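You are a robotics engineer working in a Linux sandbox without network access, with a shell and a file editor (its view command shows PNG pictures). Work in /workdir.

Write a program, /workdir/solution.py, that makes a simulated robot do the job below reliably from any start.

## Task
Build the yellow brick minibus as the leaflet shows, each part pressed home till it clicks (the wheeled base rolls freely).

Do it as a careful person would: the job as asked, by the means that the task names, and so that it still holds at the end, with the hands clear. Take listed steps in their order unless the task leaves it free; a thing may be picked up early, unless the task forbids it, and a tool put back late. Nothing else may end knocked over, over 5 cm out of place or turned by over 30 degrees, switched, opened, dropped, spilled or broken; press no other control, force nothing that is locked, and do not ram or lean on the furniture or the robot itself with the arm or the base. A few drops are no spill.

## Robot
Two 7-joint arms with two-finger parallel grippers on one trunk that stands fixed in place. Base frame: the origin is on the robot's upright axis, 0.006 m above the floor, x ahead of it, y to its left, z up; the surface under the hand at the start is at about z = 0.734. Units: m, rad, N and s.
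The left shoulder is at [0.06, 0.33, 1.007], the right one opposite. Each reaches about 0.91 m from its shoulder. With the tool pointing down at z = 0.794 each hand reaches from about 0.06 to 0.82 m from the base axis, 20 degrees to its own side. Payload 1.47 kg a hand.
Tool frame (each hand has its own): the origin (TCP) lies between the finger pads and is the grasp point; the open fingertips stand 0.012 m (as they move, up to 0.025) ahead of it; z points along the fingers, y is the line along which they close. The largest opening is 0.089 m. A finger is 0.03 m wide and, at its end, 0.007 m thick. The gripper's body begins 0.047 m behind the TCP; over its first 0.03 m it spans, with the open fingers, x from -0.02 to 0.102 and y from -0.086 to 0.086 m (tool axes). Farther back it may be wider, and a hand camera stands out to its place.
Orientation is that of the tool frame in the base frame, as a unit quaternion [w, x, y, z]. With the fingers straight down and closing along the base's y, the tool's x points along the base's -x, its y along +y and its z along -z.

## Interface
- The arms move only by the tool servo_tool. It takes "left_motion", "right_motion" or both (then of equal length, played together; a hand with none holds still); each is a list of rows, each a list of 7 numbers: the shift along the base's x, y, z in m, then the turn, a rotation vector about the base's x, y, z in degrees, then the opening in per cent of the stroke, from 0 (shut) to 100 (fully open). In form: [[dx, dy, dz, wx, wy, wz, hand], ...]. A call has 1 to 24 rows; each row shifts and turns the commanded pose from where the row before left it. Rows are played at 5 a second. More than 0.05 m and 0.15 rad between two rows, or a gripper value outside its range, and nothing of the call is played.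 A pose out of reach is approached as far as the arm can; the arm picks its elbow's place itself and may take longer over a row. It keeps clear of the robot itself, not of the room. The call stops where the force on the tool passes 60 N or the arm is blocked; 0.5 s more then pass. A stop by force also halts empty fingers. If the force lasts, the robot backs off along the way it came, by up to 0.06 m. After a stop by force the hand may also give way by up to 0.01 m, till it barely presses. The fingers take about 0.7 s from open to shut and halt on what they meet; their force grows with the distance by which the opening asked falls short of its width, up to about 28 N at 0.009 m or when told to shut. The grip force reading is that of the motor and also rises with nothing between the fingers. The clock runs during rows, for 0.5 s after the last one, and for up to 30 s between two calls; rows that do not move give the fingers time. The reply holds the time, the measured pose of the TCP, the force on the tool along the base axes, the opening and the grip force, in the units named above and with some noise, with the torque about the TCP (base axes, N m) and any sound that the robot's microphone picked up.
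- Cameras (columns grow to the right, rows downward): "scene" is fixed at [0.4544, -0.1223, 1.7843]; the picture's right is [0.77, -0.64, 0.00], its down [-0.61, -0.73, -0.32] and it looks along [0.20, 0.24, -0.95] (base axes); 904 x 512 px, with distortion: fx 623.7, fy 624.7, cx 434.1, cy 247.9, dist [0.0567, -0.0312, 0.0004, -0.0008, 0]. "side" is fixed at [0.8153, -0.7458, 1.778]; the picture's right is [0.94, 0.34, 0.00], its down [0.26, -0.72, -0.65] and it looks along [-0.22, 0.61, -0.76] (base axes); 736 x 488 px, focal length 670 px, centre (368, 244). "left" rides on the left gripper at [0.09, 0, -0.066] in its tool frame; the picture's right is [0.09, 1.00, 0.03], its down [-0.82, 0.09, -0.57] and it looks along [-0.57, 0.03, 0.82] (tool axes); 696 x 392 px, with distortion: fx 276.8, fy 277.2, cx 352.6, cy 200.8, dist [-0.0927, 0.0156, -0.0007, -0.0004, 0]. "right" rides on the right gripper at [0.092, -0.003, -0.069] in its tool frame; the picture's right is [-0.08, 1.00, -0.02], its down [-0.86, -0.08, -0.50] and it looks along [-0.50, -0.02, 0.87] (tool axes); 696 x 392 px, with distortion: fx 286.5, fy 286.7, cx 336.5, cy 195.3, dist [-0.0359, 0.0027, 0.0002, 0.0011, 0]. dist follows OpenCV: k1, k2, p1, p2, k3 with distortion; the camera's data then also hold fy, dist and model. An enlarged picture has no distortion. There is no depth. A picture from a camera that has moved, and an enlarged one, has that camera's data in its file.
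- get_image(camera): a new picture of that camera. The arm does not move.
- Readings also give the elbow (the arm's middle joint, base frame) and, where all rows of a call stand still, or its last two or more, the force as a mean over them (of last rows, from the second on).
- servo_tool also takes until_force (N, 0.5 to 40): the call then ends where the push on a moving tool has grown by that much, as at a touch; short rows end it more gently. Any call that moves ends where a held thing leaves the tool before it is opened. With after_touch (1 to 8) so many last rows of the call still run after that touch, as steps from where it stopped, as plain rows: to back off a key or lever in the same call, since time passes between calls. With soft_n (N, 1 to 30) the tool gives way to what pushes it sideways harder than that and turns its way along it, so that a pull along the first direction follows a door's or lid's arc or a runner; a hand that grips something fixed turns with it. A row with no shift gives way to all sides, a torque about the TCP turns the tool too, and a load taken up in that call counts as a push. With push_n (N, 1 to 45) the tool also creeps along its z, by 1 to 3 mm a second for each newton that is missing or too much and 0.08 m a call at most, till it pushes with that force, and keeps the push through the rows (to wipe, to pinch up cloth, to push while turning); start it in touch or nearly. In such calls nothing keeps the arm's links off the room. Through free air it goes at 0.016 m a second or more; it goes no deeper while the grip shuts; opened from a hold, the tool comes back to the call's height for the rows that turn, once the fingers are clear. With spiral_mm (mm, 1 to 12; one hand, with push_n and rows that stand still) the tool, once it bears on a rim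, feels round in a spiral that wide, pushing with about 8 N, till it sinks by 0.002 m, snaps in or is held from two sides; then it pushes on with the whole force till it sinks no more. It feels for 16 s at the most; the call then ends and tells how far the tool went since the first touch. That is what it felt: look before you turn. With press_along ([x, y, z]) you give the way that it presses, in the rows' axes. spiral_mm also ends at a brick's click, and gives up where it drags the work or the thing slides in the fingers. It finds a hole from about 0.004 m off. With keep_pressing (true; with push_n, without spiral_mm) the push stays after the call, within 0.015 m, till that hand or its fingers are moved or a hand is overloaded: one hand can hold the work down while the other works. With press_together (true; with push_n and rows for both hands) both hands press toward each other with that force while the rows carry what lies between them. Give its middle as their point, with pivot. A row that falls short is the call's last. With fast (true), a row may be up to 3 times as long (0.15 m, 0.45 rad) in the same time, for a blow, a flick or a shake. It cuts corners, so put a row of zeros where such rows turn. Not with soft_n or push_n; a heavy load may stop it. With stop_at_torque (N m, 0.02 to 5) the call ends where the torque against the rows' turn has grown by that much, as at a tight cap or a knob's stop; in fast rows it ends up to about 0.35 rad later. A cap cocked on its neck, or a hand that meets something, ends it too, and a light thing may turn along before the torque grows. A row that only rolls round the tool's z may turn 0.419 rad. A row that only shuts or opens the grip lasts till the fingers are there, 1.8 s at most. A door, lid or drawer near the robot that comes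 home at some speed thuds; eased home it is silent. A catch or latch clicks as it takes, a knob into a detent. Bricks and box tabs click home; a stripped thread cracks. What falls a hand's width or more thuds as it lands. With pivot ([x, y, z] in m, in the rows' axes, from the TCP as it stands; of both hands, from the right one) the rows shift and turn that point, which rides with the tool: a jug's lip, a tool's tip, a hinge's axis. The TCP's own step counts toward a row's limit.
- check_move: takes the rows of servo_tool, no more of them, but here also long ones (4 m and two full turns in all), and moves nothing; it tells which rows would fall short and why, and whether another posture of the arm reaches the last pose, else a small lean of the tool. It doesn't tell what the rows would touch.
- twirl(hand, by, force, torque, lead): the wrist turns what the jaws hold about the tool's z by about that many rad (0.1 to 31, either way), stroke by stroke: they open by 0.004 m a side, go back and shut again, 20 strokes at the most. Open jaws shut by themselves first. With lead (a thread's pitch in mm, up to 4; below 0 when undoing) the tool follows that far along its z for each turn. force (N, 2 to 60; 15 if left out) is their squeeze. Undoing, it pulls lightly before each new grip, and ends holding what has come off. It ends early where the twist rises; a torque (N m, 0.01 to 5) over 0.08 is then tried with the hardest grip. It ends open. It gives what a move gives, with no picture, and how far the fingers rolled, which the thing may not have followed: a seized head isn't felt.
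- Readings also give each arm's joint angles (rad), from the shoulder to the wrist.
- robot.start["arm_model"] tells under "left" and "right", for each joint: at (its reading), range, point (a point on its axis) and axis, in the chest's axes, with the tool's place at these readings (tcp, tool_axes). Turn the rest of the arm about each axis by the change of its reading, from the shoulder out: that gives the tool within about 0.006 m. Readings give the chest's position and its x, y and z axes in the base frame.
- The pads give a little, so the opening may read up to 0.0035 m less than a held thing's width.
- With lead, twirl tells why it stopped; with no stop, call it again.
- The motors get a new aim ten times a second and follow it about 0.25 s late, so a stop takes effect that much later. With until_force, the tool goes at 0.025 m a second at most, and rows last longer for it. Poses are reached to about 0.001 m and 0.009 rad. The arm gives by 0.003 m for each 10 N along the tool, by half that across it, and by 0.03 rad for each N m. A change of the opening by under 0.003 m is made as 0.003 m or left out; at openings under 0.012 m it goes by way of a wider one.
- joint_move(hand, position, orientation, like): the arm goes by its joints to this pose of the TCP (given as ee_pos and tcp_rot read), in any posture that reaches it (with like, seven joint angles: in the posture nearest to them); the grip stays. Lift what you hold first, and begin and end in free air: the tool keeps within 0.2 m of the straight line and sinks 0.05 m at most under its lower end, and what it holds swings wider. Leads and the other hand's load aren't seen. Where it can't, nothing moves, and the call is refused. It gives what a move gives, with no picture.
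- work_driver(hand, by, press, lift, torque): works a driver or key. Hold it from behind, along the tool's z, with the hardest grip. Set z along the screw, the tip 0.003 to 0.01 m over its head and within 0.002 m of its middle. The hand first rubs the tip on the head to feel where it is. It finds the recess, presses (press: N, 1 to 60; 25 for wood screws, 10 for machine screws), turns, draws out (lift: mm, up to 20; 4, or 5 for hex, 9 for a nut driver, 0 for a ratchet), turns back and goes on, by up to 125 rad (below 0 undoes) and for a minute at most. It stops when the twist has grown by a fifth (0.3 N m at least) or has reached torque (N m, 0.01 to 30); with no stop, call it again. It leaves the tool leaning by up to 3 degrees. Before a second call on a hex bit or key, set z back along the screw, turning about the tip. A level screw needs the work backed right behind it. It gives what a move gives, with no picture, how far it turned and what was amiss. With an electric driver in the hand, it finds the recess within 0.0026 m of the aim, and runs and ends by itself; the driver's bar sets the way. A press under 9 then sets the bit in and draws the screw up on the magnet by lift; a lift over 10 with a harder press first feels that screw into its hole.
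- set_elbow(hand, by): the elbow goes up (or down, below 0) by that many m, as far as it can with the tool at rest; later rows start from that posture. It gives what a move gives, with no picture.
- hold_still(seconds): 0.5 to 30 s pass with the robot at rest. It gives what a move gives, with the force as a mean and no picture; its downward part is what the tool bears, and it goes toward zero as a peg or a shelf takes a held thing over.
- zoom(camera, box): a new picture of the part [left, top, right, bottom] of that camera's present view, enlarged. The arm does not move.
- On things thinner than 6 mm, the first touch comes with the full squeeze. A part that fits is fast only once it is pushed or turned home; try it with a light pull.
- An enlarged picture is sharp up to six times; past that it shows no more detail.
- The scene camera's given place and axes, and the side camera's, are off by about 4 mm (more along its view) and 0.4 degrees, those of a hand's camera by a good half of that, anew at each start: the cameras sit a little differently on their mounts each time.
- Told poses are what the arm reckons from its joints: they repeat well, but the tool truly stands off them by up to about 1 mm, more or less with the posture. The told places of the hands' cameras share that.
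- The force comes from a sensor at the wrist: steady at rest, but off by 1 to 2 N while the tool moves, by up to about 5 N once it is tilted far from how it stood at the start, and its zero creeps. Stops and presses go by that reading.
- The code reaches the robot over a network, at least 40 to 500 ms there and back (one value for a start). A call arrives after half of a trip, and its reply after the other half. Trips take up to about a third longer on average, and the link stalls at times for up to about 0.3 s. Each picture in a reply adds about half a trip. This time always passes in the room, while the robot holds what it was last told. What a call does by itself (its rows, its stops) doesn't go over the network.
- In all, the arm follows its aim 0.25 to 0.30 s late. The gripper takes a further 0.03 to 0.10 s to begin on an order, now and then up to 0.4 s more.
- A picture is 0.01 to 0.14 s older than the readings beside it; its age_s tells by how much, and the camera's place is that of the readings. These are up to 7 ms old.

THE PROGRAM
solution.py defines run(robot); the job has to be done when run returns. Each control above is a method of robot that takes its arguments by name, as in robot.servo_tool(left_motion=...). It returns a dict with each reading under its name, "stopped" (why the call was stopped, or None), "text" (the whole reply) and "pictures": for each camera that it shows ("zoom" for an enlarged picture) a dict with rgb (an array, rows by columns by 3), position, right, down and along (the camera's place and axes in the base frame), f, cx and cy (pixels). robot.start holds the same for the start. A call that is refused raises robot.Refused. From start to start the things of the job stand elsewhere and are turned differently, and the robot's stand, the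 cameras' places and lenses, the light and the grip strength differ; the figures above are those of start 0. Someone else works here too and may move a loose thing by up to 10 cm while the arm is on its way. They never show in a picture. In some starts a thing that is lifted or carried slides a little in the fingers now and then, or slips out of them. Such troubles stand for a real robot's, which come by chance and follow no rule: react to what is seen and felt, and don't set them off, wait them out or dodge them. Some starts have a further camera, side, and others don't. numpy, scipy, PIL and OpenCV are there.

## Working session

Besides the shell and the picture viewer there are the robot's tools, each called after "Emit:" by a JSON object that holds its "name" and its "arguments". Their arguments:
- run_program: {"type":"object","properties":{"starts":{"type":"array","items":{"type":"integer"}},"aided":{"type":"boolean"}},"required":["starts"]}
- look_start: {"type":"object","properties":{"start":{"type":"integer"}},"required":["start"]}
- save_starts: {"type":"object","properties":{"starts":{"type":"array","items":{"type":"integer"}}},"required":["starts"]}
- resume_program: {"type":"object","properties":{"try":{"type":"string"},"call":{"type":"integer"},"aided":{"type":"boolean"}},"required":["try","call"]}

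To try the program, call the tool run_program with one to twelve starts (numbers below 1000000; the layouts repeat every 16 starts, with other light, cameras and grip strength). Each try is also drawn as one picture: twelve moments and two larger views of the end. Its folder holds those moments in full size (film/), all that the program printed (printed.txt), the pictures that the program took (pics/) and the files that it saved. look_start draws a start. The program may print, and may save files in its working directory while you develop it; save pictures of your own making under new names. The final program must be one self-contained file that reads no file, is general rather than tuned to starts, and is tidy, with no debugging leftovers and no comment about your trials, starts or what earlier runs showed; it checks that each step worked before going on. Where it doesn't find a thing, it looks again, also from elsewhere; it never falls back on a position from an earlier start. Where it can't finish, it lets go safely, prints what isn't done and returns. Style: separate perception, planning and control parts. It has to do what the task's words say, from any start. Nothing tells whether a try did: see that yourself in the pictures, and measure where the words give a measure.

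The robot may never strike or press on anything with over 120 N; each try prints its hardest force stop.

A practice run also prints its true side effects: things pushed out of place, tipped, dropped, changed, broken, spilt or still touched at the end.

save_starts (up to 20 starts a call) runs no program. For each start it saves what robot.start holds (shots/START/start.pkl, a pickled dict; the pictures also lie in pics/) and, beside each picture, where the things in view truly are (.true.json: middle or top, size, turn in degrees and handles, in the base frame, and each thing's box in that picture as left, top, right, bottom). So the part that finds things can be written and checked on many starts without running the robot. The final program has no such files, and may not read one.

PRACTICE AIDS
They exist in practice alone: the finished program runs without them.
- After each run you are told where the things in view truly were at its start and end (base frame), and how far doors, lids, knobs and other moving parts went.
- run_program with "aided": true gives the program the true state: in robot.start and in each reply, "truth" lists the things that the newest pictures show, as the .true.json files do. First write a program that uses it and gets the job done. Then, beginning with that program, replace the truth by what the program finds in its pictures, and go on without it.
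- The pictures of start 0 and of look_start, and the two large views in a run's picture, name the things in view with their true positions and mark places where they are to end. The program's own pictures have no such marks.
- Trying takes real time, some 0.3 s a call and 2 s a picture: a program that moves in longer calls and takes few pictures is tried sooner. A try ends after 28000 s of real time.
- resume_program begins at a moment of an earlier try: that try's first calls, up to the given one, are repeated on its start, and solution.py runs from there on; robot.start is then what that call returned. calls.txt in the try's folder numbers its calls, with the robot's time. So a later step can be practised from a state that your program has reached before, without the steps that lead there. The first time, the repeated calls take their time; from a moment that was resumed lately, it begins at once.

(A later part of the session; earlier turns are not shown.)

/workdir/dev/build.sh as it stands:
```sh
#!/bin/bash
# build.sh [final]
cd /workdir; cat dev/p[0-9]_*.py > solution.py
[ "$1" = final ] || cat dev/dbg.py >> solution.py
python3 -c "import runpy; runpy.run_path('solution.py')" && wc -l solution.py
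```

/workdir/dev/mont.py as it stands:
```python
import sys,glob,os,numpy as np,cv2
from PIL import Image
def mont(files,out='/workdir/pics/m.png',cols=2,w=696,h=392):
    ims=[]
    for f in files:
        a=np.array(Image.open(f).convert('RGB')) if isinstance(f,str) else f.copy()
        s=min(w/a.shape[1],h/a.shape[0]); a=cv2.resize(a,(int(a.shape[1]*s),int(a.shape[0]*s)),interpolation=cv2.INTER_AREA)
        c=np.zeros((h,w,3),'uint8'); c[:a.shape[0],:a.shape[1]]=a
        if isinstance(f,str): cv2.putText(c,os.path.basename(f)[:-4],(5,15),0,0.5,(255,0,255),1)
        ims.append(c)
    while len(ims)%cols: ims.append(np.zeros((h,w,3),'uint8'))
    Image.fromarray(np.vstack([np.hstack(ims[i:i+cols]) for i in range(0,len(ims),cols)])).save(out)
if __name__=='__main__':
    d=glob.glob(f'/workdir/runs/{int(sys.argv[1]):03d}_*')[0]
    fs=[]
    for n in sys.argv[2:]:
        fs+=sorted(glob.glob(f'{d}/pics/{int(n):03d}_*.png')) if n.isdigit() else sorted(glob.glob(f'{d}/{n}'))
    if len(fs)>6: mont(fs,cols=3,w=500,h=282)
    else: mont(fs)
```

```bash
cd /workdir && cat dev/p1_model.py
```

```text
"""Builds the yellow brick minibus of the leaflet on its wheeled base.

The scene camera finds the parts. The base is set down where both arms reach it, and each hand
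camera is calibrated on it. Every part is then looked at closely, picked up, lined up with its
studs by the hand camera, pressed home and checked.
"""
import copy
import itertools
from contextlib import contextmanager
from dataclasses import dataclass, field
from functools import cached_property, lru_cache, partial

import cv2
import numpy as np
from scipy.optimize import least_squares
from scipy.spatial.transform import Rotation

# ======================================================================================
# Geometry
# ======================================================================================

MM = 0.001
DEG = np.pi / 180
X, Y, Z = np.eye(3)


def turn(vector):
    """The rotation matrix of a rotation vector."""
    return Rotation.from_rotvec(vector).as_matrix()


def turn_vector(matrix):
    return Rotation.from_matrix(matrix[:3, :3]).as_rotvec()


def pose(position=(0, 0, 0), rotation=np.eye(3)):
    matrix = np.eye(4)
    matrix[:3, :3], matrix[:3, 3] = rotation, position
    return matrix


def from_twist(twist):
    return pose(twist[:3], turn(twist[3:]))


def to_twist(matrix):
    return np.r_[matrix[:3, 3], turn_vector(matrix)]


def inverse(matrix):
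    return np.linalg.inv(matrix)


def apply(matrix, points):
    return np.asarray(points) @ matrix[:3, :3].T + matrix[:3, 3]


def raised(matrix, height):
    return pose(height * Z) @ matrix


def length(vectors):
    return np.linalg.norm(vectors, axis=-1)


def unit(vectors):
    return vectors / (length(vectors)[..., None] + 1e-12)


def wrap(angle):
    return (angle + np.pi) % (2 * np.pi) - np.pi


def heading(matrix):
    """The direction of a frame's x axis, seen from above."""
    return np.arctan2(matrix[1, 0], matrix[0, 0])


def difference(before, after):
    """The shift and the turn, in base axes, from one pose to another."""
    return np.r_[after[:3, 3] - before[:3, 3], turn_vector(after[:3, :3] @ before[:3, :3].T)]


def levelled(place, most=6 * DEG):
    """A pose turned so that its most upright axis is plumb, if that takes no more than this angle."""
    column = np.abs(place[2, :3]).argmax()
    axis = place[:3, column] * np.sign(place[2, column])
    tilt = np.arccos(min(1.0, axis[2]))
    return pose(place[:3, 3], turn(unit(np.cross(axis, Z)) * tilt) @ place[:3, :3]) if tilt <= most else place


def grid(*axes):
    return np.stack(np.meshgrid(*axes, indexing="ij"), -1).reshape(-1, len(axes))


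def span(half, step):
    """Values from -half to half, zero among them."""
    count = int(round(half / step))
    return np.arange(-count, count + 1) * step


def around(point, radius, height=0.02):
    return point + grid(span(radius, radius), span(radius, radius), [-height, height])


@dataclass
class Solid:
    """A convex body: the points with normals @ point <= offsets."""
    normals: np.ndarray
    offsets: np.ndarray

    @staticmethod
    def box(low, high):
        return Solid(np.vstack([np.eye(3), -np.eye(3)]), np.r_[high, -np.asarray(low)])

    @staticmethod
    def post(centre, radius, bottom, top, sides=8):
        angles = np.arange(sides) * 2 * np.pi / sides
        walls = np.c_[np.cos(angles), np.sin(angles), 0 * angles]
        return Solid(np.vstack([walls, Z, -Z]), np.r_[walls[:, :2] @ centre + radius, top, -bottom])

    def cut(self, normal, point):
        return Solid(np.vstack([self.normals, normal]), np.r_[self.offsets, normal @ point])

    def moved(self, matrix):
        normals = self.normals @ matrix[:3, :3].T
        return Solid(normals, self.offsets + normals @ matrix[:3, 3])

    def distance(self, points):
        """How far points are outside at least; below zero inside."""
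        return (points @ self.normals.T - self.offsets).max(-1)

    def hides(self, points, rays):
        rate = rays @ self.normals.T
        reach = (self.offsets - 0.1 * MM - points @ self.normals.T) / np.where(rate == 0, 1e-9, rate)
        return np.where(rate >= 0, reach, np.inf).min(1) > np.where(rate < 0, reach, 0).max(1)


# ======================================================================================
# The kit and its leaflet
# ======================================================================================

PITCH = 16 * MM
LEVEL = 19.2 * MM
PLAY = 0.25 * MM
STUD_RADIUS, STUD_BORE, STUD_HEIGHT = 4.6 * MM, 2.95 * MM, 4.15 * MM
SLOPE_LIP = 7 * MM
WALL = 2.3 * MM                             # of the hollow underside
TUBE_RADIUS = 3.25 * MM                     # for each row of studs
WINDOW_JAMB, WINDOW_SILL = 4.6 * MM, 6.4 * MM
PLATE, DECK = 10.6 * MM, 32 * MM            # the base plate's thickness; its top over the table
AXLE = 49 * MM                              # from the base's middle
TRAY_FLOOR, TRAY_RIM, TRAY_WALL = 4 * MM, 16 * MM, 6 * MM


@dataclass(frozen=True)
class Kind:
    """A sort of part. Its frame lies in its middle, x along it and z along its studs."""
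    name: str
    colour: str
    form: str
    columns: int
    rows: int
    height: float
    symmetry: int = 2

    @cached_property
    def half(self):
        return np.array([self.columns * PITCH / 2 - PLAY, self.rows * PITCH / 2 - PLAY, self.height / 2])

    @cached_property
    def cells(self):
        return grid(*[(np.arange(n) - (n - 1) / 2) * PITCH for n in (self.columns, self.rows)])

    @cached_property
    def studs(self):
        return self.cells[self.cells[:, 1] < 0] if self.form == "slope" else self.cells

    @cached_property
    def likenesses(self):
        """The turns that leave the part as it is."""
        return [pose(rotation=turn(Z * 2 * np.pi * k / self.symmetry)) for k in range(self.symmetry)]


BASE = Kind("wheeled base", "grey", "plate", 8, 4, PLATE)
YELLOW = Kind("yellow brick", "yellow", "brick", 4, 2, LEVEL)
WHITE = Kind("white brick", "white", "brick", 4, 2, LEVEL)
SLOPE = Kind("yellow slope", "yellow", "slope", 4, 2, LEVEL, symmetry=1)
WIDE_WINDOW = Kind("wide window", "blue", "window", 4, 1, 2 * LEVEL)
SMALL_WINDOW = Kind("small window", "blue", "window", 2, 1, 2 * LEVEL)
ROUND = Kind("orange round brick", "orange", "round", 2, 2, LEVEL, symmetry=4)


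@dataclass(frozen=True)
class Step:
    """A part's place on the base: its middle in columns (from the rear), rows and levels."""
    title: str
    kind: Kind
    column: float
    row: float
    level: int
    angle: float = -90 * DEG

    @cached_property
    def seat(self):
        height = PLATE / 2 + self.level * LEVEL + self.kind.height / 2
        return pose([(self.column - 3.5) * PITCH, (self.row - 1.5) * PITCH, height], turn(Z * self.angle))


LEAFLET = (
    Step("right floor brick", YELLOW, 1.5, 0.5, 0, angle=0),
    Step("left floor brick", YELLOW, 1.5, 2.5, 0, angle=0),
    Step("white floor brick", WHITE, 4.5, 1.5, 0),
    Step("bonnet", SLOPE, 6.5, 1.5, 0),
    Step("rear window", WIDE_WINDOW, 0, 1.5, 1),
    Step("right side window", SMALL_WINDOW, 2.5, 0, 1, angle=0),
    Step("left side window", SMALL_WINDOW, 2.5, 3, 1, angle=0),
    Step("windscreen", WIDE_WINDOW, 5, 1.5, 1),
    Step("rear roof brick", YELLOW, 0.5, 1.5, 3),
    Step("white roof brick", WHITE, 2.5, 1.5, 3),
    Step("front roof brick", YELLOW, 4.5, 1.5, 3),
    Step("roof light", ROUND, 4.5, 1.5, 4),
)


@dataclass(eq=False)
class Thing:
    """A part where it was seen. Quality is how well its edges showed, evidence how many did."""
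    kind: Kind
    pose: np.ndarray
    quality: float = 0.0
    evidence: float = 0.0

    @property
    def position(self):
        return self.pose[:3, 3]

    @property
    def upright(self):
        return self.pose[2, 2] > np.cos(10 * DEG)

    @property
    def points(self):
        return apply(self.pose, shape_of(self.kind).points)


@dataclass
class Shape:
    """Points along a body's edges, with the edge's way and the two faces that meet in it.

    The points of small rings crowd together when seen edge-on, so each counts only from some steepness on.
    The lines on a barrel have long face normals, which makes them count only where they are its outline.
    """
    points: np.ndarray
    tangents: np.ndarray
    faces: np.ndarray
    steepness: np.ndarray
    solids: list

    def moved(self, matrix):
        rotation = matrix[:3, :3].T
        return Shape(apply(matrix, self.points), self.tangents @ rotation, self.faces @ rotation, self.steepness,
                     [solid.moved(matrix) for solid in self.solids])

    def only(self, chosen):
        return Shape(self.points[chosen], self.tangents[chosen], self.faces[chosen], self.steepness[chosen], self.solids)

    def thinned(self, count):
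        return self.only(np.random.default_rng(0).permutation(len(self.points))[:count])

    def facing(self, rays):
        toward = np.einsum("kij,...kj->...ki", self.faces, rays).max(-1)
        return (toward > 0.08) & (toward < 1.05) & (np.abs(rays[..., 2]) >= self.steepness)

    def seen_from(self, eye, screens=()):
        rays = unit(eye - self.points)
        shown = np.flatnonzero(self.facing(rays))
        for solid in [*screens, *self.solids]:
            shown = shown[~solid.hides(self.points[shown], rays[shown])]
        return self.only(shown)


def straight_edge(start, end, *faces):
    start, end = np.array(start), np.array(end)
    count = max(2, int(length(end - start) / (2 * MM)))
    return [(start + (end - start) * (k + 0.5) / count, unit(end - start), faces, 0.0) for k in range(count)]


def spokes(count):
    return turn(np.outer(np.arange(count) + 0.5, Z * 2 * np.pi / count)) @ X


def round_edge(centre, radius, count, cap=None, outward=1, steepness=(0.3, 0.5)):
    return [(centre + radius * spoke, np.cross(Z, spoke), (outward * spoke, spoke if cap is None else cap), least)
            for spoke, least in zip(spokes(count), itertools.cycle(steepness))]


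def opening_edges(middle, one_half, other_half):
    """The edges of a square opening in the face that lies round this middle."""
    return [point for out, along in ((one_half, other_half), (other_half, one_half)) for side in (middle + out, middle - out)
            for point in straight_edge(side - along, side + along, unit(middle), unit(middle))]


def prism_edges(half_length, profile):
    """The edges of a body along x whose cross-section has these (y, z) corners, anticlockwise."""
    corners = [np.array([0, y, z]) for y, z in profile]
    sides = list(zip(corners, corners[1:] + corners[:1]))
    normals = [np.cross(unit(end - start), X) for start, end in sides]
    edges = []
    for k, (start, end) in enumerate(sides):
        edges += straight_edge(start - half_length * X, start + half_length * X, normals[k - 1], normals[k])
        for way in (X, -X):
            edges += straight_edge(start + half_length * way, end + half_length * way, way, normals[k])
    return edges, Solid(np.array([*normals, X, -X]),
                        np.r_[[n @ c for n, c in zip(normals, corners)], half_length, half_length])


@lru_cache(None)
def shape_of(kind):
    """A part's shape; the first of its solids is its body without the studs."""
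    a, b, h = kind.half
    if kind.form == "round":
        edges = [point for cap in (Z, -Z) for point in round_edge(h * cap, a, 48, cap, steepness=[0])]
        edges += round_edge(-h * Z, a - WALL, 40, -Z, outward=0, steepness=[0])
        for spoke in spokes(32):
            edges += straight_edge(a * spoke - h * Z, a * spoke + h * Z, 5 * spoke, 5 * spoke)
        body = Solid.post(np.zeros(2), a - 0.2 * MM, -h, h, 24)
    else:
        front = [(b, SLOPE_LIP - h), (0, h)] if kind.form == "slope" else [(b, h)]
        edges, body = prism_edges(a, [(-b, -h), (b, -h), *front, (-b, h)])
        edges += opening_edges(-h * Z, (a - WALL) * X, (b - WALL) * Y)
    if kind.form == "window":
        for side in (Y, -Y):
            edges += opening_edges(b * side, (a - WINDOW_JAMB) * X, (h - WINDOW_SILL) * Z)
    for x in kind.cells[kind.rows::kind.rows, 0] - PITCH / 2:
        edges += round_edge(np.array([x, 0, -h]), TUBE_RADIUS * kind.rows, 8 * kind.rows, -Z, outward=0)
    solids = [body]
    for stud in kind.studs:
        top = np.r_[stud, h + STUD_HEIGHT]
        edges += round_edge(top, STUD_RADIUS, 14, Z, steepness=(0.01, 0.4, 0.2))
        edges += round_edge(top, STUD_BORE, 12, Z, outward=-1) + round_edge(np.r_[stud, h], STUD_RADIUS + 0.1 * MM, 14)
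        solids.append(Solid.post(stud, 0.9 * STUD_RADIUS, h, h + STUD_HEIGHT))
    return Shape(*map(np.array, zip(*edges)), solids)


@lru_cache(None)
def bus_shape(steps):
    """The shape of the base with these steps built on it."""
    shapes = [shape_of(step.kind).moved(step.seat) for step in reversed(steps)] + [shape_of(BASE)]
    blocks = [shape.solids[0] for shape in shapes]
    columns = zip(*[(shape.points, shape.tangents, shape.faces, shape.steepness) for shape in shapes])
    whole = Shape(*map(np.concatenate, columns), blocks + [stud for shape in shapes for stud in shape.solids[1:]])
    return whole.only(np.min([block.distance(whole.points + 0.3 * MM * Z) for block in blocks], 0) > -0.2 * MM)


def bodies(steps, bus):
    return [shape_of(step.kind).solids[0].moved(bus @ step.seat) for step in steps]


def sinks_into(kind, place, solids):
    """Whether a part would have to lie some millimetres deep in one of these bodies."""
    core = apply(place, grid(*[np.linspace(-1, 1, 4)] * 3) * (kind.half - 3 * MM))
    return any(solid.distance(core).min() < 0 for solid in solids)


UPRIGHT, FLAT, LEANING = range(3)


def resting_turns(kind, lie):
    """The ways in which a part can rest, apart from its turn about the vertical."""
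    rolls = range(15, 90, 15) if lie == FLAT else [45]
    others = {"round": [(90, roll) for roll in rolls], "slope": [(90, 90), (90, -90), (-139.5, 0)]}
    ways = [(0, 0)] if lie == UPRIGHT else [(0, 0), (90, 0), (180, 0)] + others.get(kind.form, [(90, 90)])
    tilts = [axis * angle * DEG for axis in (X, Y) for angle in (-30, -16, 16, 30)] if lie == LEANING else [0 * X]
    turns = [turn(tilt) @ turn(X * tip * DEG) @ turn(Z * roll * DEG) for tip, roll in ways for tilt in tilts]
    return list({max(tuple(np.round(way[2] @ like[:3, :3], 3)) for like in kind.likenesses): way for way in turns}.values())


def underside(kind, rotation):
    """How far a part, turned so, reaches below its middle."""
    return DECK - PLATE / 2 if kind is BASE else -(shape_of(kind).points @ rotation[2, :3]).min()
```

```bash
cd /workdir && cat dev/p5_ctl.py dev/dbg.py dev/slip.py dev/ask3.py dev/ov.py
```

```text
# ======================================================================================
# Control
# ======================================================================================

FOLDED = (-0.45, -0.7, 0, 2.35, 0, 1.0, 0)


class Setback(Exception):
    """A step did not work out; it may be tried again."""


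class Link:
    """Calls the robot, keeps its latest readings, and counts the parts that clicked and did not pop."""

    def __init__(self, robot):
        self.robot, self.start, self.readings = robot, robot.start, robot.start
        self.clicks = 0

    def call(self, name, **arguments):
        try:
            reply = getattr(self.robot, name)(**arguments)
        except self.robot.Refused as refusal:
            raise Setback(f"the robot refused {name}: {refusal}") from refusal
        sounds = str(reply.get("heard", ""))
        self.clicks += sounds.count("click") - sounds.count("pop")
        if "left_ee_pos" in reply:
            self.readings = reply
        return reply


class Camera:
    def __init__(self, link, name):
        self.link, self.name = link, name
        self.lens = link.start["pictures"][name]
        self.size = np.array(self.lens["rgb"].shape[1::-1])
        self.mount = np.eye(4)
        self.told = Picture(self.lens, self.mount).told

    def pixels(self, points):
        """Where points show in the camera's own picture, with its distortion."""
        local = apply(inverse(self.told @ self.mount), points)
        flat = np.clip(local[:, :2] / np.maximum(local[:, 2:], 1e-3), -1.7, 1.7)
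        k1, k2 = self.lens.get("dist", (0, 0))[:2]
        square = np.minimum((flat ** 2).sum(1, keepdims=True), 2.5)
        return flat * (1 + k1 * square + k2 * square ** 2) * self.lens["f"] + [self.lens["cx"], self.lens["cy"]]

    def shoot(self, low=(0, 0), high=(np.inf, np.inf)):
        low = np.clip(low, 0, self.size - 40)
        box = np.r_[low, np.clip(high, low + 40, self.size)]
        reply = self.link.call("zoom", camera=self.name, box=[int(v) for v in box])
        return Picture(reply["pictures"]["zoom"], self.mount)

    def look_at(self, points):
        pixels = self.pixels(points)
        return self.shoot(pixels.min(0), pixels.max(0))

    def cover(self, points):
        """Overlapping enlarged pictures, sharp enough to show studs, that hold all these points."""
        pixels = self.pixels(points)
        pixels = pixels[((pixels > 0) & (pixels < self.size)).all(1)]
        if not len(pixels):
            return [self.shoot()]
        scale = self.lens["f"] / length(points.mean(0) - self.told[:3, 3])
        tile, rim = self.size * scale / (1.2 / MM), 0.045 * scale
        extent = np.ptp(pixels, axis=0) + 1
        pace = extent / np.ceil(extent / (tile - 2 * rim))
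        middles = pixels.min(0) + (np.unique((pixels - pixels.min(0)) // pace, axis=0) + 0.5) * pace
        return [self.shoot(middle - tile / 2, middle + tile / 2) for middle in np.clip(middles, tile / 2, self.size - tile / 2)]


class Arm:
    """One arm with its gripper and camera. Its load is what it holds, placed in the tool frame."""

    def __init__(self, link, side):
        self.link, self.side = link, side
        self.shoulder = np.add(link.start["chest position"], link.start["arm_model"][side]["point"][0])
        self.camera = Camera(link, side)
        self.bracket = inverse(self.tool) @ self.camera.told
        self.aim, self.tare = self.tool, np.zeros(6)
        self.opening = STROKE
        self.load = self.last_load = None
        self.parked = False

    def reading(self, name):
        return self.link.readings[f"{self.side}_{name}"]

    @property
    def tool(self):
        w, x, y, z = self.reading("tcp_rot")
        return pose(self.reading("ee_pos"), Rotation.from_quat([x, y, z, w]).as_matrix())

    @property
    def wrench(self):
        """The force and the torque on the tool, counted from before its last touch."""
        return np.r_[self.reading("force"), self.reading("wrist_torque")] - self.tare

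    @property
    def width(self):
        return float(np.clip(self.reading("grip_width"), 0, STROKE))

    @property
    def screens(self):
        return finger_screens(self.tool, self.width)

    def is_at(self, goal):
        error = difference(self.tool, goal)
        return length(error[:3]) < 0.01 and length(error[3:]) < 4 * DEG

    def look_at(self, points):
        self.camera.told = self.tool @ self.bracket
        return self.camera.look_at(points)

    def play(self, steps, **options):
        """Plays (shift, turn) steps; tells whether the robot ended them early."""
        rows = []
        for step in np.array(steps, float):
            rows.append([*step[:3].tolist(), *(step[3:] / DEG).tolist(), float(min(100, 100 * self.opening / STROKE))])
            self.aim = pose(self.aim[:3, 3] + step[:3], turn(step[3:]) @ self.aim[:3, :3])
        for first in range(0, len(rows), 24):
            reply = self.link.call("servo_tool", **{f"{self.side}_motion": rows[first:first + 24]}, **options)
            if reply["stopped"]:
                self.aim = self.tool
            if self.load and self.width < 0.01:
                name, self.load = self.load.kind.name, None
                raise Setback(f"the {name} slipped out of the fingers")
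            if reply["stopped"]:
                return True
        return False

    def move(self, goal, stride=0.04, **options):
        self.parked = False
        path = [self.tool] + plan_path(self.shoulder, self.tool, goal, stride)
        stopped = self.play([difference(before, after) for before, after in zip(path, path[1:])], **options)
        self.aim = self.tool
        return stopped

    def relax(self):
        """Takes the load off the arm where it stands."""
        self.play([difference(self.aim, self.tool) / 3] * 3)

    def feel(self, goal, force=3.0, stride=2 * MM):
        """Goes slowly toward a pose; tells whether it met something."""
        self.tare = self.tare + self.wrench
        return self.move(goal, stride, until_force=force)

    def grip(self, opening):
        self.opening = opening
        self.play([np.zeros(6)])

    def let_go(self, gap):
        """Opens the fingers by this much on each side and draws them up."""
        self.load, self.last_load = None, self.load
        self.grip(min(STROKE, self.width + 2 * gap))
        self.move(raised(self.tool, 0.055), 0.015)

    def swing(self, goal, like):
        """Goes by the joints to a pose, in the posture nearest to these joint angles."""
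        x, y, z, w = Rotation.from_matrix(goal[:3, :3]).as_quat().tolist()
        self.link.call("joint_move", hand=self.side, position=goal[:3, 3].tolist(), orientation=[w, x, y, z],
                       like=[float(angle) for angle in like])
        self.aim = self.tool

    def park(self):
        """Folds the arm out of the scene camera's way, elbow up."""
        outward = turn(Z * 0.45 * np.sign(self.shoulder[1])) @ X
        goal = hand_down(self.shoulder, self.shoulder + 0.29 * outward + 0.013 * Z)
        try:
            self.swing(goal, FOLDED)
        except Setback:
            self.move(goal)
        self.parked = True

    def stroke(self, depth):
        """A step that adds to a downward push. The arm bends outward under it, so it also aims inward."""
        outward = turn(Z * bearing(self.shoulder, self.tool[:3, 3])) @ X
        return depth * np.r_[-Z - 0.42 * outward, 0.06 * DEG / MM * np.cross(Z, outward)]

    def alight(self, goal):
        """Goes the last millimetres to a pose in which the load touches, and bears on it lightly."""
        self.tare = self.tare + self.wrench
        above = raised(goal, 2.1 * MM)
        self.play([difference(self.tool, above), difference(above, goal), self.stroke(1.9 * MM)], until_force=8)

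    def press(self, point, most, clicks):
        """Presses straight down on a point up to this force or count of clicks, then takes the load off.

        Each stroke also steers against drift, side force and torque.
        """
        start = self.tool
        lever = point - start[:3, 3]
        for _ in range(20):
            force, torque = np.split(self.wrench, 2)
            missing = most - force[2]
            if self.link.clicks >= clicks or missing < 1.5 or start[2, 3] - self.tool[2, 3] > STUD_HEIGHT + 2 * MM:
                break
            error = difference(self.tool, start) + np.r_[0.6 * MM * force, 0.015 * (torque - np.cross(lever, force))]
            limit = np.array([2 * MM, 2 * MM, 0] + [1 * DEG] * 3)
            self.play([self.stroke(np.clip(0.6 * MM * missing, 1.5 * MM, 4 * MM)) + np.clip(0.7 * error, -limit, limit)])
        self.relax()




# ---------------- development wrapper ----------------
import pickle, time as _time, traceback
np.set_printoptions(precision=2, suppress=True, linewidth=220)
_S = dict(n=0, t=0, log=[], fits=[], states={}, depth=0, truth=None)
def _tw(T):
    v = to_twist(T); return f'{(v[:3]*1000).round(2)}{(v[3:]/DEG).round(2)}'
def _ps(T): return f'{(T[:3,3]*1000).round(1)} h{heading(T)/DEG:.1f} t{np.degrees(np.arccos(min(1,abs(T[2,2])))):.1f}'
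def _p(*a): print(f"{_S['n']:3d} {_S['t']:5.0f}", *a)
class _Rec:
    def __init__(s, r): s.r = r; s.start = r.start; s.Refused = r.Refused
    def __getattr__(s, name):
        def call(**k):
            _S['n'] += 1
            try: rep = getattr(s.r, name)(**k)
            except s.r.Refused as e:
                _p('REFUSED', name, e); _S['log'].append((name, k, str(e))); raise
            _S['t'] = rep.get('time_s', _S['t'])
            for c in rep.get('pictures', {}).values(): c['n'] = _S['n']
            _S['log'].append((name, k, {a: ({c: {x: y for x, y in d.items() if x != 'rgb'} for c, d in b.items()} if a == 'pictures' else b) for a, b in rep.items()}))
            ex = [l for l in rep['text'].split('\n') if l.startswith('heard') or 'first touch' in l]
            st = rep.get('stopped')
            if ex or st and 'as much as was asked' not in st: _p('   !', ex, st)
            return rep
        return call
def _wrap(owner, name, after=None, before=None):
    g = globals(); f = g[name] if owner is None else getattr(owner, name)
    def w(*a, **k):
        if before: before(*a, **k)
        r = f(*a, **k)
        if after: after(r, *a, **k)
        return r
    if owner is None: g[name] = w
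    else: setattr(owner, name, w)
_wrap(Picture, '__init__', lambda r, s, d, m: setattr(s, 'n', d.get('n', 0)))
def _g(f):
    def w(*a, **k):
        try: return f(*a, **k)
        except Setback: raise
        except Exception: print('Traceback', traceback.format_exc()[-700:]); raise
    return w
for _n in ('regroup', 'advance', 'survey', 'place_base', 'calibrate', 'align_scene', 'choose_rear', 'free_hands'): setattr(Builder, _n, _g(getattr(Builder, _n)))
_wrap(Setback, '__init__', lambda r, s, *a: _p('SETBACK', *a))
def _a(r, pics, kinds, *a, **k):
    _p('  detect', [f'{t.kind.name[:9]} {t.quality:.2f}' + '' * 0 + ('' if t.upright else ' LYING') for t in r])
    for p in pics: _S['fits'].append((p.n, p.pose, [(t.kind.name, t.pose, t.quality) for t in r]))
_wrap(None, 'detect', _a)
for _f in ('follow_bus',): _wrap(None, _f, lambda r, p, steps, *a, **k: (_S['fits'].append((p.n, p.pose, [([LEAFLET.index(s) for s in steps], *r)])), _S.update(qb=r[1])))
_wrap(None, 'follow_held', lambda r, p, kind, *a, **k: (_S['fits'].append((p.n, p.pose, [(kind.name, *r)])), _S.update(qh=r[1])))
_wrap(None, 'solve_mount', lambda r, s: _p('  mount', _tw(r[0]), 'base', _ps(r[1]), 'misfit', round(r[2], 2), len(s)))
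_wrap(None, 'plan_pick', lambda r, *a, **k: _S.get('mute') or _p('  pick', r and f'{r.side} cost {r.cost:.1f} direct {r.direct} w {r.grasp.width*1000:.0f} open {r.opening*1000:.0f} at {_ps(r.thing.pose)} grasp {_ps(r.grasp.tool)}'))
def _o(v): return f'{(v[:3]*1000).round(2)}{(v[3:]/DEG).round(1)}'
def _a(r, b, arm, step, *a, **k):
    _p(f"  sight q {_S['qh']:.2f} {_S['qb']:.2f} off", _o(seat_offset(step, b.world.bus, arm.tool @ arm.load.pose)), 'dheld', _o(difference(_S['held'], arm.load.pose)), 'bus', _ps(b.world.bus), 'F', arm.wrench[:3])
_wrap(Builder, 'sight', _a, lambda b, arm, *a: _S.update(held=arm.load.pose))
_wrap(None, 'track_seated', lambda r, p, step, built, bus, *a: (_S['fits'].append((p.n, p.pose, [(step.kind.name, r.pose, r.quality)])), _p(f"  SEATED q {r.quality:.2f} {_S['qb']:.2f}", _o(seat_offset(step, bus, r.pose)), 'bus', _ps(bus), step.title)))
_wrap(Workshop, 'close_look', lambda r, b, arm, t: _p(f'  close {r.quality:.2f}', _o(difference(t.pose, r.pose)), 'up', r.pose[2, :3]))
_wrap(None, 'plan_staging', lambda r, *a: (_S.update(mute=0), _p('  staging', _ps(r), 'up', r[2, :3])), lambda *a: _S.update(mute=1))
_wrap(Arm, 'swing', None, lambda s, goal, like: like is FOLDED or _p('  SWING', s.side, _ps(goal), like))
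_wrap(Builder, 'check_bus', lambda r, b: _p('  CHECKED', len(b.world.built), 'clicks', b.link.clicks, 'missing', [k.name for k in b.world.missing()]))
_wrap(Arm, 'press', lambda r, *a, **k: _S.update(pr=None), lambda s, point, most, c: (_S.update(pr=s.tool), _p('  PRESS', most)))
_wrap(Arm, 'play', lambda r, s, steps, **k: _S.get('pr') is not None and _p('     press', (np.sum(steps, 0) / ([MM]*3+[DEG]*3)).round(1), (difference(_S['pr'], s.tool) / ([MM]*3+[DEG]*3)).round(1), s.wrench))
def _snap(b):
    w = b.world
    _S['states'][_S['n']] = dict(table=w.table, bus=w.bus, built=len(w.built), loose=[(t.kind.name, t.pose) for t in w.loose], trays=[(t.pose, t.half) for t in w.trays],
        leaflet=[(s.normals, s.offsets) for s in w.leaflet], bare=w.bare, room=w.room, scene=b.scene.mount, arms={k: (a.camera.mount, a.opening, a.parked, a.bracket) for k, a in b.arms.items()})
def _restore(b):
    s = _S['resume']['state']; w = b.world; K = {st.kind.name: st.kind for st in LEAFLET}
    w.table, w.bus, w.built, w.bare, w.room, b.scene.mount = s['table'], s['bus'], LEAFLET[:s['built']], s['bare'], s['room'], s['scene']
    w.loose = [Thing(K[n], p) for n, p in s['loose']]; w.trays = [Tray(*t) for t in s['trays']]; w.leaflet = [Solid(*t) for t in s['leaflet']]
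    b.link.clicks = s['built']
    for k, a in b.arms.items(): a.camera.mount, a.opening, a.parked, a.bracket = s['arms'][k][:4]; a.aim = a.tool
_work = Builder.work
def _resumed(b):
    _restore(b); b.prepared = True
    while b.world.steps_left() and len(b.world.built) < _S.get('until', 99): b.persist(b.advance)
Builder.work = lambda b: _resumed(b) if _S.get('resume', {}).get('state') else _work(b)
_wrap(Builder, 'build_next', None, lambda b: (_snap(b), _p('STEP', LEAFLET.index(b.world.steps_left()[0]), b.world.steps_left()[0].title)))
_wrap(Workshop, 'take', lambda r, b, pick: _p('  took w', round(b.arms[pick.side].width*1000, 1), 'err', _tw(inverse(pick.tool) @ b.arms[pick.side].tool), 'F', b.arms[pick.side].wrench[:3]))
_wrap(Builder, 'brace', lambda r, b, arm: _p('  braced', _S['qb'], _tw(inverse(plan_brace(b.world, arm.shoulder)) @ arm.tool), arm.wrench[:3]))
_wrap(None, 'find_bus', lambda r, *a, **k: _p('  find_bus', r[1], r[0] is not None and _ps(r[0])))
_run = run
def run(robot):
    t = _time.time(); c = _time.process_time(); rec = _Rec(robot)
    if 'resume' in _S:
        R = _S['resume']; rec.start = {**R['start'], **robot.start, 'pictures': R['start']['pictures']}
    try: globals().get('experiment', _run)(rec)
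    except Exception: print(traceback.format_exc()[-900:])
    pickle.dump(({k: v for k, v in robot.start.items()}, _S['log'], _S['fits'], _S['states']), open('log.pkl', 'wb'))
    robot.get_image(camera='scene')
    print('real', round(_time.time() - t), 'cpu', round(_time.process_time() - c))
    print(' ' * 2600)
# simulated slips
_S.update(slip=None, slips=0)
def _bc(b, arm, place):
    if 'rng' not in _S: _S['rng'] = np.random.default_rng(int(b.link.start['pictures']['scene']['position'][0] * 1e5) + _S.get('seed', 0))
    go = arm.load.kind is not BASE and _S['rng'].random() < _S.get('p', 0.4) and _S.get('last') != len(b.world.built)
    way = length((place @ inverse(arm.load.pose))[:2, 3] - arm.tool[:2, 3]) + 0.06 + max(0, b.world.skyline(place[:3, 3], arm.tool[:3, 3]) - b.world.table - 0.046)
    _S['slip'] = _S['rng'].uniform(0.03, way + 0.02) if go else None
    _S['b'] = b
_wrap(Workshop, 'carry', lambda *a: _S.update(slip=None), _bc)
_call = Link.call
def _slipcall(s, name, **k):
    if name != 'servo_tool' or _S['slip'] is None: return _call(s, name, **k)
    key = [x for x in k if 'motion' in x][0]; rows = k[key]; side = key.split('_')[0]; arm = _S['b'].arms[side]
    if not arm.load: return _call(s, name, **k)
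    d = np.cumsum(length(np.array(rows)[:, :3]))
    if d[-1] < _S['slip'] - 0.025: _S['slip'] -= d[-1]; return _call(s, name, **k)
    n = min(len(rows) - 1, int(np.searchsorted(d, _S['slip']))); _S['slip'] = None; _S['last'] = len(_S['b'].world.built)
    wide = min(100, 100 * (arm.width + 0.005) / STROKE)
    _call(s, name, **{key: rows[:n] + [r[:6] + [wide] for r in rows[n:n + 1]]})
    rep = _call(s, name, **{key: [[0] * 7]}); rep['stopped'] = 'slip'
    _p('DROP', arm.load.kind.name, _ps(arm.tool), 'w', arm.width, 'rel bus', (apply(inverse(_S['b'].world.bus), arm.tool[:3, 3]) * 1000).round())
    return rep
Link.call = _slipcall
from farmset import *
from multiprocessing import Pool
import os
NF='21:74 21:104 34:270 34:317 39:238 39:284 46:170 46:187 46:204 46:253 49:123 49:197 52:70 52:84 52:147'.split()
ids=NF if sys.argv[1:]==['nf'] else sys.argv[1:]
C=[c for c in cases() if c['truth'] and (not ids or c['id'] in ids)]
def one(i):
    c=C[i]; w=c['world']; pic=c['scene']; lo,hi=c['p'][:2]-.15,c['p'][:2]+.15; s=f"{c['id']} {c['kind'].name[:8]}"; fn=f"/tmp/ask3_{c['id']}.pkl"
    err=lambda x: min([(x.position-t['centre'])*1000 for t in c['truth'][:2]],key=length)
    if os.path.exists(fn) and not os.environ.get('F'): r=pickle.load(open(fn,'rb'))
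    else:
        if pic.margin(w.bus[:3,3])>0: w.bus=follow_bus(pic,w.built,w.bus)[0]
        for t in w.loose:
            if pic.margin(t.position)>0: t.pose=track_part(pic,t).pose
        f=[]
        for lie in (FLAT,LEANING):
            if not any(x.quality>SURE_MATCH for x in f): f+=[x for x in detect([pic.without(w.shapes())],[c['kind']],lo,hi,w.top_at,lie=lie) if length(err(x))<60]
        f.sort(key=lambda x:-x.quality); r=f and (f[0].pose,f[0].quality); pickle.dump(r,open(fn,'wb'))
    if not r: return s+' none',None
    x=Thing(c['kind'],*r); s+=f' q{x.quality:.2f} {err(x).round()}'; h=c['hand']
    if h is None or h.margin(x.position)<0: return s,None
    y=track_either_way(h,x,c['screens']+bodies(w.built,w.bus)); s+=f' hand q{y.quality:.2f} {(difference(x.pose,y.pose)/U).round()}'
    u=h.project(x.position); im=cv2.getRectSubPix(overlay(h,[(shape_of(c['kind']),y.pose,'')]),(200,200),tuple(map(float,u))); cv2.putText(im,c['id'],(3,14),0,.5,(0,255,255),1)
    return s,im if y.quality<.58 else None
with Pool(2) as p: R=p.map(one,range(len(C)),1)
print('\n'.join(r[0] for r in R)); mont([r[1] for r in R if r[1] is not None][:18],cols=6,w=260,h=260)
"""ov.py RUN[_startN] n n ... [-r raw]: overlays of logged fits -> pics/m.png"""
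from t_lib import *
def rundir(a): 
    p=a.split(':'); return sorted(glob.glob(f'/workdir/runs/{int(p[0]):03d}_start{p[1] if len(p)>1 else "*"}'))[0]
def getlog(d):
    start,log,fits=pickle.load(open(d+'/log.pkl','rb'))[:3]
    files=[f for f in sorted(glob.glob(d+'/pics/*.png'),key=lambda f:int(f.split('/')[-1].split('_')[0])) if not f.split('/')[-1].startswith('000')]
    ns=[i+1 for i,(n,k,r) in enumerate(log) if isinstance(r,dict) and r.get('pictures')]
    return start,log,fits,dict(zip(ns,files))
def getpic(files,fits,n):
    p=Picture(load(files[n]),np.eye(4))
    for m,P,items in fits:
        if m==n: p.pose=P; p.eye=P[:3,3]
    return p
if __name__=='__main__':
    d=rundir(sys.argv[1]); start,log,fits,files=getlog(d); out=[]; K={k.name:k for k in KINDS}
    for n in [int(a) for a in sys.argv[2:] if a.isdigit()]:
        p=getpic(files,fits,n); its=[]
        for m,P,items in fits:
            if m==n and '-r' not in sys.argv: its+=[(shape_of(K[k]) if isinstance(k,str) else bus_shape(tuple(LEAFLET[i] for i in k)),T,f'{q:.2f}') for k,T,q in items]
        im=p.rgb.astype('uint8').copy()
        for it in its: overlay(p,[it],[o[0].solids[0].moved(o[1]) for o in its if o is not it and o[0] is not it[0]],im)
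        cv2.putText(im,str(n),(5,18),0,0.6,(0,255,255),2); out.append(im)
    if len(out)>4: mont(out,cols=3,w=580,h=327)
    else: mont(out,cols=min(2,len(out)))
def getworld(a,n):
    st=pickle.load(open(rundir(a)+'/log.pkl','rb'))[3]; s=st[min(k for k in st if k>=n)]; K={k.name:k for k in KINDS}
    return World(s['table'],s['bus'],LEAFLET[:s['built']],[Thing(K[n],p) for n,p in s['loose']],[Tray(*t) for t in s['trays']],[Solid(*t) for t in s['leaflet']],s['bare'],s['room'])
SH={'left':np.array([.06,.33,1.007]),'right':np.array([.06,-.33,1.007])}
Run 023 (32,33,45,47 complete; 46 FAILED at slope; real slip-outs in 46 S0, 47 S10, both recovered) (dev/good_023.py)
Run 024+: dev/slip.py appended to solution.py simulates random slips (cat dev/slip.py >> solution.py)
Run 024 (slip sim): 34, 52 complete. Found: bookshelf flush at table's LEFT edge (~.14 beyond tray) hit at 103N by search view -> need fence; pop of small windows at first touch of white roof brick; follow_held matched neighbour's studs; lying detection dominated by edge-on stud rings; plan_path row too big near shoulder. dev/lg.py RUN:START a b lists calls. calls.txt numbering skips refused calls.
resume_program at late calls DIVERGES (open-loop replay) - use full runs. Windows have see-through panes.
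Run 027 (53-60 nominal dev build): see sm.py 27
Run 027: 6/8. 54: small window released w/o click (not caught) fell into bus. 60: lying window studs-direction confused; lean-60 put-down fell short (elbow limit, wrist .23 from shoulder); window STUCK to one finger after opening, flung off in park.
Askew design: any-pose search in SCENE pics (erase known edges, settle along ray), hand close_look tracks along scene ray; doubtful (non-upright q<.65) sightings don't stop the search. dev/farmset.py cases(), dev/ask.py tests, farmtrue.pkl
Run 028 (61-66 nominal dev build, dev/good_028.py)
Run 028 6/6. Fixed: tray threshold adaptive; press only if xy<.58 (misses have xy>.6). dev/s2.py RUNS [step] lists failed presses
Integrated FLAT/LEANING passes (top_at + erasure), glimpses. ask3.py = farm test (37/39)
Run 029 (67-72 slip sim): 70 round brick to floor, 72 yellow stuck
```

```bash
cd /workdir && bash dev/build.sh && cat dev/t_lib.py dev/farmset.py dev/ed.py; ls runs | tail -8; grep -c LYING runs/029_*/printed.txt
```

```text
2170 solution.py
import sys,glob,pickle,time,json
sys.path.insert(0,'/workdir/dev')
from mont import mont
for _f in sorted(glob.glob('/workdir/dev/p[0-9]_*.py')): exec(compile(open(_f).read(),_f,'exec'))
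np.set_printoptions(precision=3,suppress=True,linewidth=200)
def kindof(n):
    if 'wheel' in n and 'base' not in n or 'tray' in n: return None
    return BASE if 'wheeled base' in n else SLOPE if 'slop' in n else ROUND if 'round' in n else YELLOW if 'yellow two' in n else WHITE if 'white two' in n else WIDE_WINDOW if 'one-by-four' in n else SMALL_WINDOW if 'one-by-two' in n else None
def true_things(T):
    o=[]
    for t in T:
        k=kindof(t['name'])
        if k: o.append(Thing(k,pose([*t['centre'][:2],t['foot_top_z'][1]-.0043-k.height/2],turn(Z*np.radians(t['yaw']-(90 if k is SLOPE else 0))))))
    return o
def overlay(pic,items,screens=(),im=None):
    im=pic.rgb.astype('uint8').copy() if im is None else im
    for it in items:
        sh,T,lab=(shape_of(it.kind),it.pose,f'{it.kind.name[:8]} {it.quality:.2f}') if isinstance(it,Thing) else it
        e=shown_edges(pic,sh,T,screens)
        for u,v in np.rint(pic.project(apply(T,e.points))).astype(int): im[v,u]=(255,0,255)
        u=pic.project(T[:3,3])
        if lab and np.abs(u).max()<2000: cv2.putText(im,lab,(int(u[0])-30,int(u[1])-20),0,0.4,(0,255,255),1)
    return im
KINDS=[BASE,YELLOW,WHITE,SLOPE,WIDE_WINDOW,SMALL_WINDOW,ROUND]
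def compare(found,true):
    for f in found:
        t=min(true,key=lambda t:length(t.position-f.position)); s=t.kind.symmetry
        print(f'  {f.kind.name[:12]:12} q {f.quality:.2f} e {f.evidence:5.2f}', 'OK ' if t.kind is f.kind and length(t.position-f.position)<.03 and f.upright else 'BAD', ((f.position-t.position)*1000).round(1), round(wrap((heading(f.pose)-heading(t.pose))*s)/s/DEG,1))
def undist(c,s=1):
    K=np.array([[c['f'],0,c['cx']-.5],[0,c.get('fy',c['f']),c['cy']-.5],[0,0,1]]); N=np.array([[c['f']*s,0,c['cx']*s-.5],[0,c['f']*s,c['cy']*s-.5],[0,0,1]])
    h,w=c['rgb'].shape[:2]; m=cv2.initUndistortRectifyMap(K,np.array(c.get('dist',np.zeros(5))),None,N,(int(w*s),int(h*s)),cv2.CV_32FC1)
    return dict(c,rgb=cv2.remap(c['rgb'],*m,cv2.INTER_CUBIC),f=c['f']*s,cx=c['cx']*s,cy=c['cy']*s)
def load(png):
    d=json.load(open(png[:-4]+'.json')); d['rgb']=cv2.imread(png)[...,::-1]; return d
def toolat(log,n,side):
    r=next(r for _,_,r in log[n-1::-1] if isinstance(r,dict) and side+'_tcp_rot' in r); w,x,y,z=r[side+'_tcp_rot']
    return pose(r[side+'_ee_pos'],Rotation.from_quat([x,y,z,w]).as_matrix()), r[side+'_grip_width']
U=np.array([MM]*3+[DEG]*3)
from ov import *
import re
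def cases():
    out=[]; K={k.name:k for k in KINDS}
    for d in sorted(glob.glob('/workdir/runs/026_start*')):
        s=d.split('start')[-1]; start,log,fits,files=getlog(d); states=pickle.load(open(d+'/log.pkl','rb'))[3]
        for l in open(d+'/printed.txt'):
            m=re.match(r'\s*(\d+)\s+\d+ DROPPED (.*) \[(.*)\]',l)
            if not m: continue
            n=int(m[1]); kind=K[m[2]]; p=np.array(m[3].split(),float); st=states[n]; w=getworld('26:'+s,n)
            scene=Picture(load(files[n]),st['scene']); h=min([k for k in files if k>n]); side=log[h-1][1].get('camera')
            hand=Picture(load(files[h]),st['arms'][side][0]) if side in SH else None
            tr=[t for t in log[n-1][2]['truth']+(log[h-1][2]['truth'] if hand else []) if kindof(t['name']) is kind and all(length(np.array(t['centre'])-o.position)>.012 for o in w.loose+[Thing(x.kind,w.bus@x.seat) for x in w.built] if o.kind is kind)]
            tr.sort(key=lambda t:length(np.array(t['centre'])-p))
            out.append(dict(id=f'{s}:{n}',kind=kind,p=p,world=w,scene=scene,hand=hand,screens=finger_screens(*toolat(log,h,side)) if hand else [],truth=tr))
    return out
if __name__=='__main__':
    C=cases(); pickle.dump(None,open('/tmp/x','wb')); ims=[]
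    for c in C:
        if not c['truth']: print(c['id'],'none'); continue
        t=c['truth'][0]; w=c['world']; foot,top=np.array(t['foot_top_z'])-w.floor_at(np.array(t['centre'][:2]))
        flat=abs(foot)<.0045 and min(abs(top-foot-np.ptp(shape_of(c['kind']).points@r[2])) for r in resting_turns(c['kind']))<.002
        print(c['id'],c['kind'].name,t['centre'],round(foot*1000),round(top*1000),'flat' if flat else 'ASKEW')
        if not flat:
            u=c['scene'].project(np.array(t['centre'])); im=cv2.getRectSubPix(c['scene'].rgb.astype('uint8'),(200,200),tuple(map(float,u))); cv2.putText(im,c['id'],(3,14),0,.5,(0,255,255),1); ims.append(im)
    mont(ims,cols=8,w=200,h=200)
def _f(f): return f if '/' in f else __import__('glob').glob(f'/workdir/dev/{f}*.py')[0]
def sub(f,a,b):
    f=_f(f); s=open(f).read(); assert s.count(a)==1,(f,a,s.count(a)); open(f,'w').write(s.replace(a,b))
def between(f,a,b,new):
    f=_f(f); s=open(f).read(); assert s.count(a)==1,(f,a,s.count(a)); i=s.index(a); j=s.index(b,i+1) if b else len(s); open(f,'w').write(s[:i]+new+s[j:])
028_start65
028_start66
029_start67
029_start68
029_start69
029_start70
029_start71
029_start72
runs/029_start67/printed.txt:28
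runs/029_start68/printed.txt:7
runs/029_start69/printed.txt:26
runs/029_start70/printed.txt:15
runs/029_start71/printed.txt:12
runs/029_start72/printed.txt:85
```

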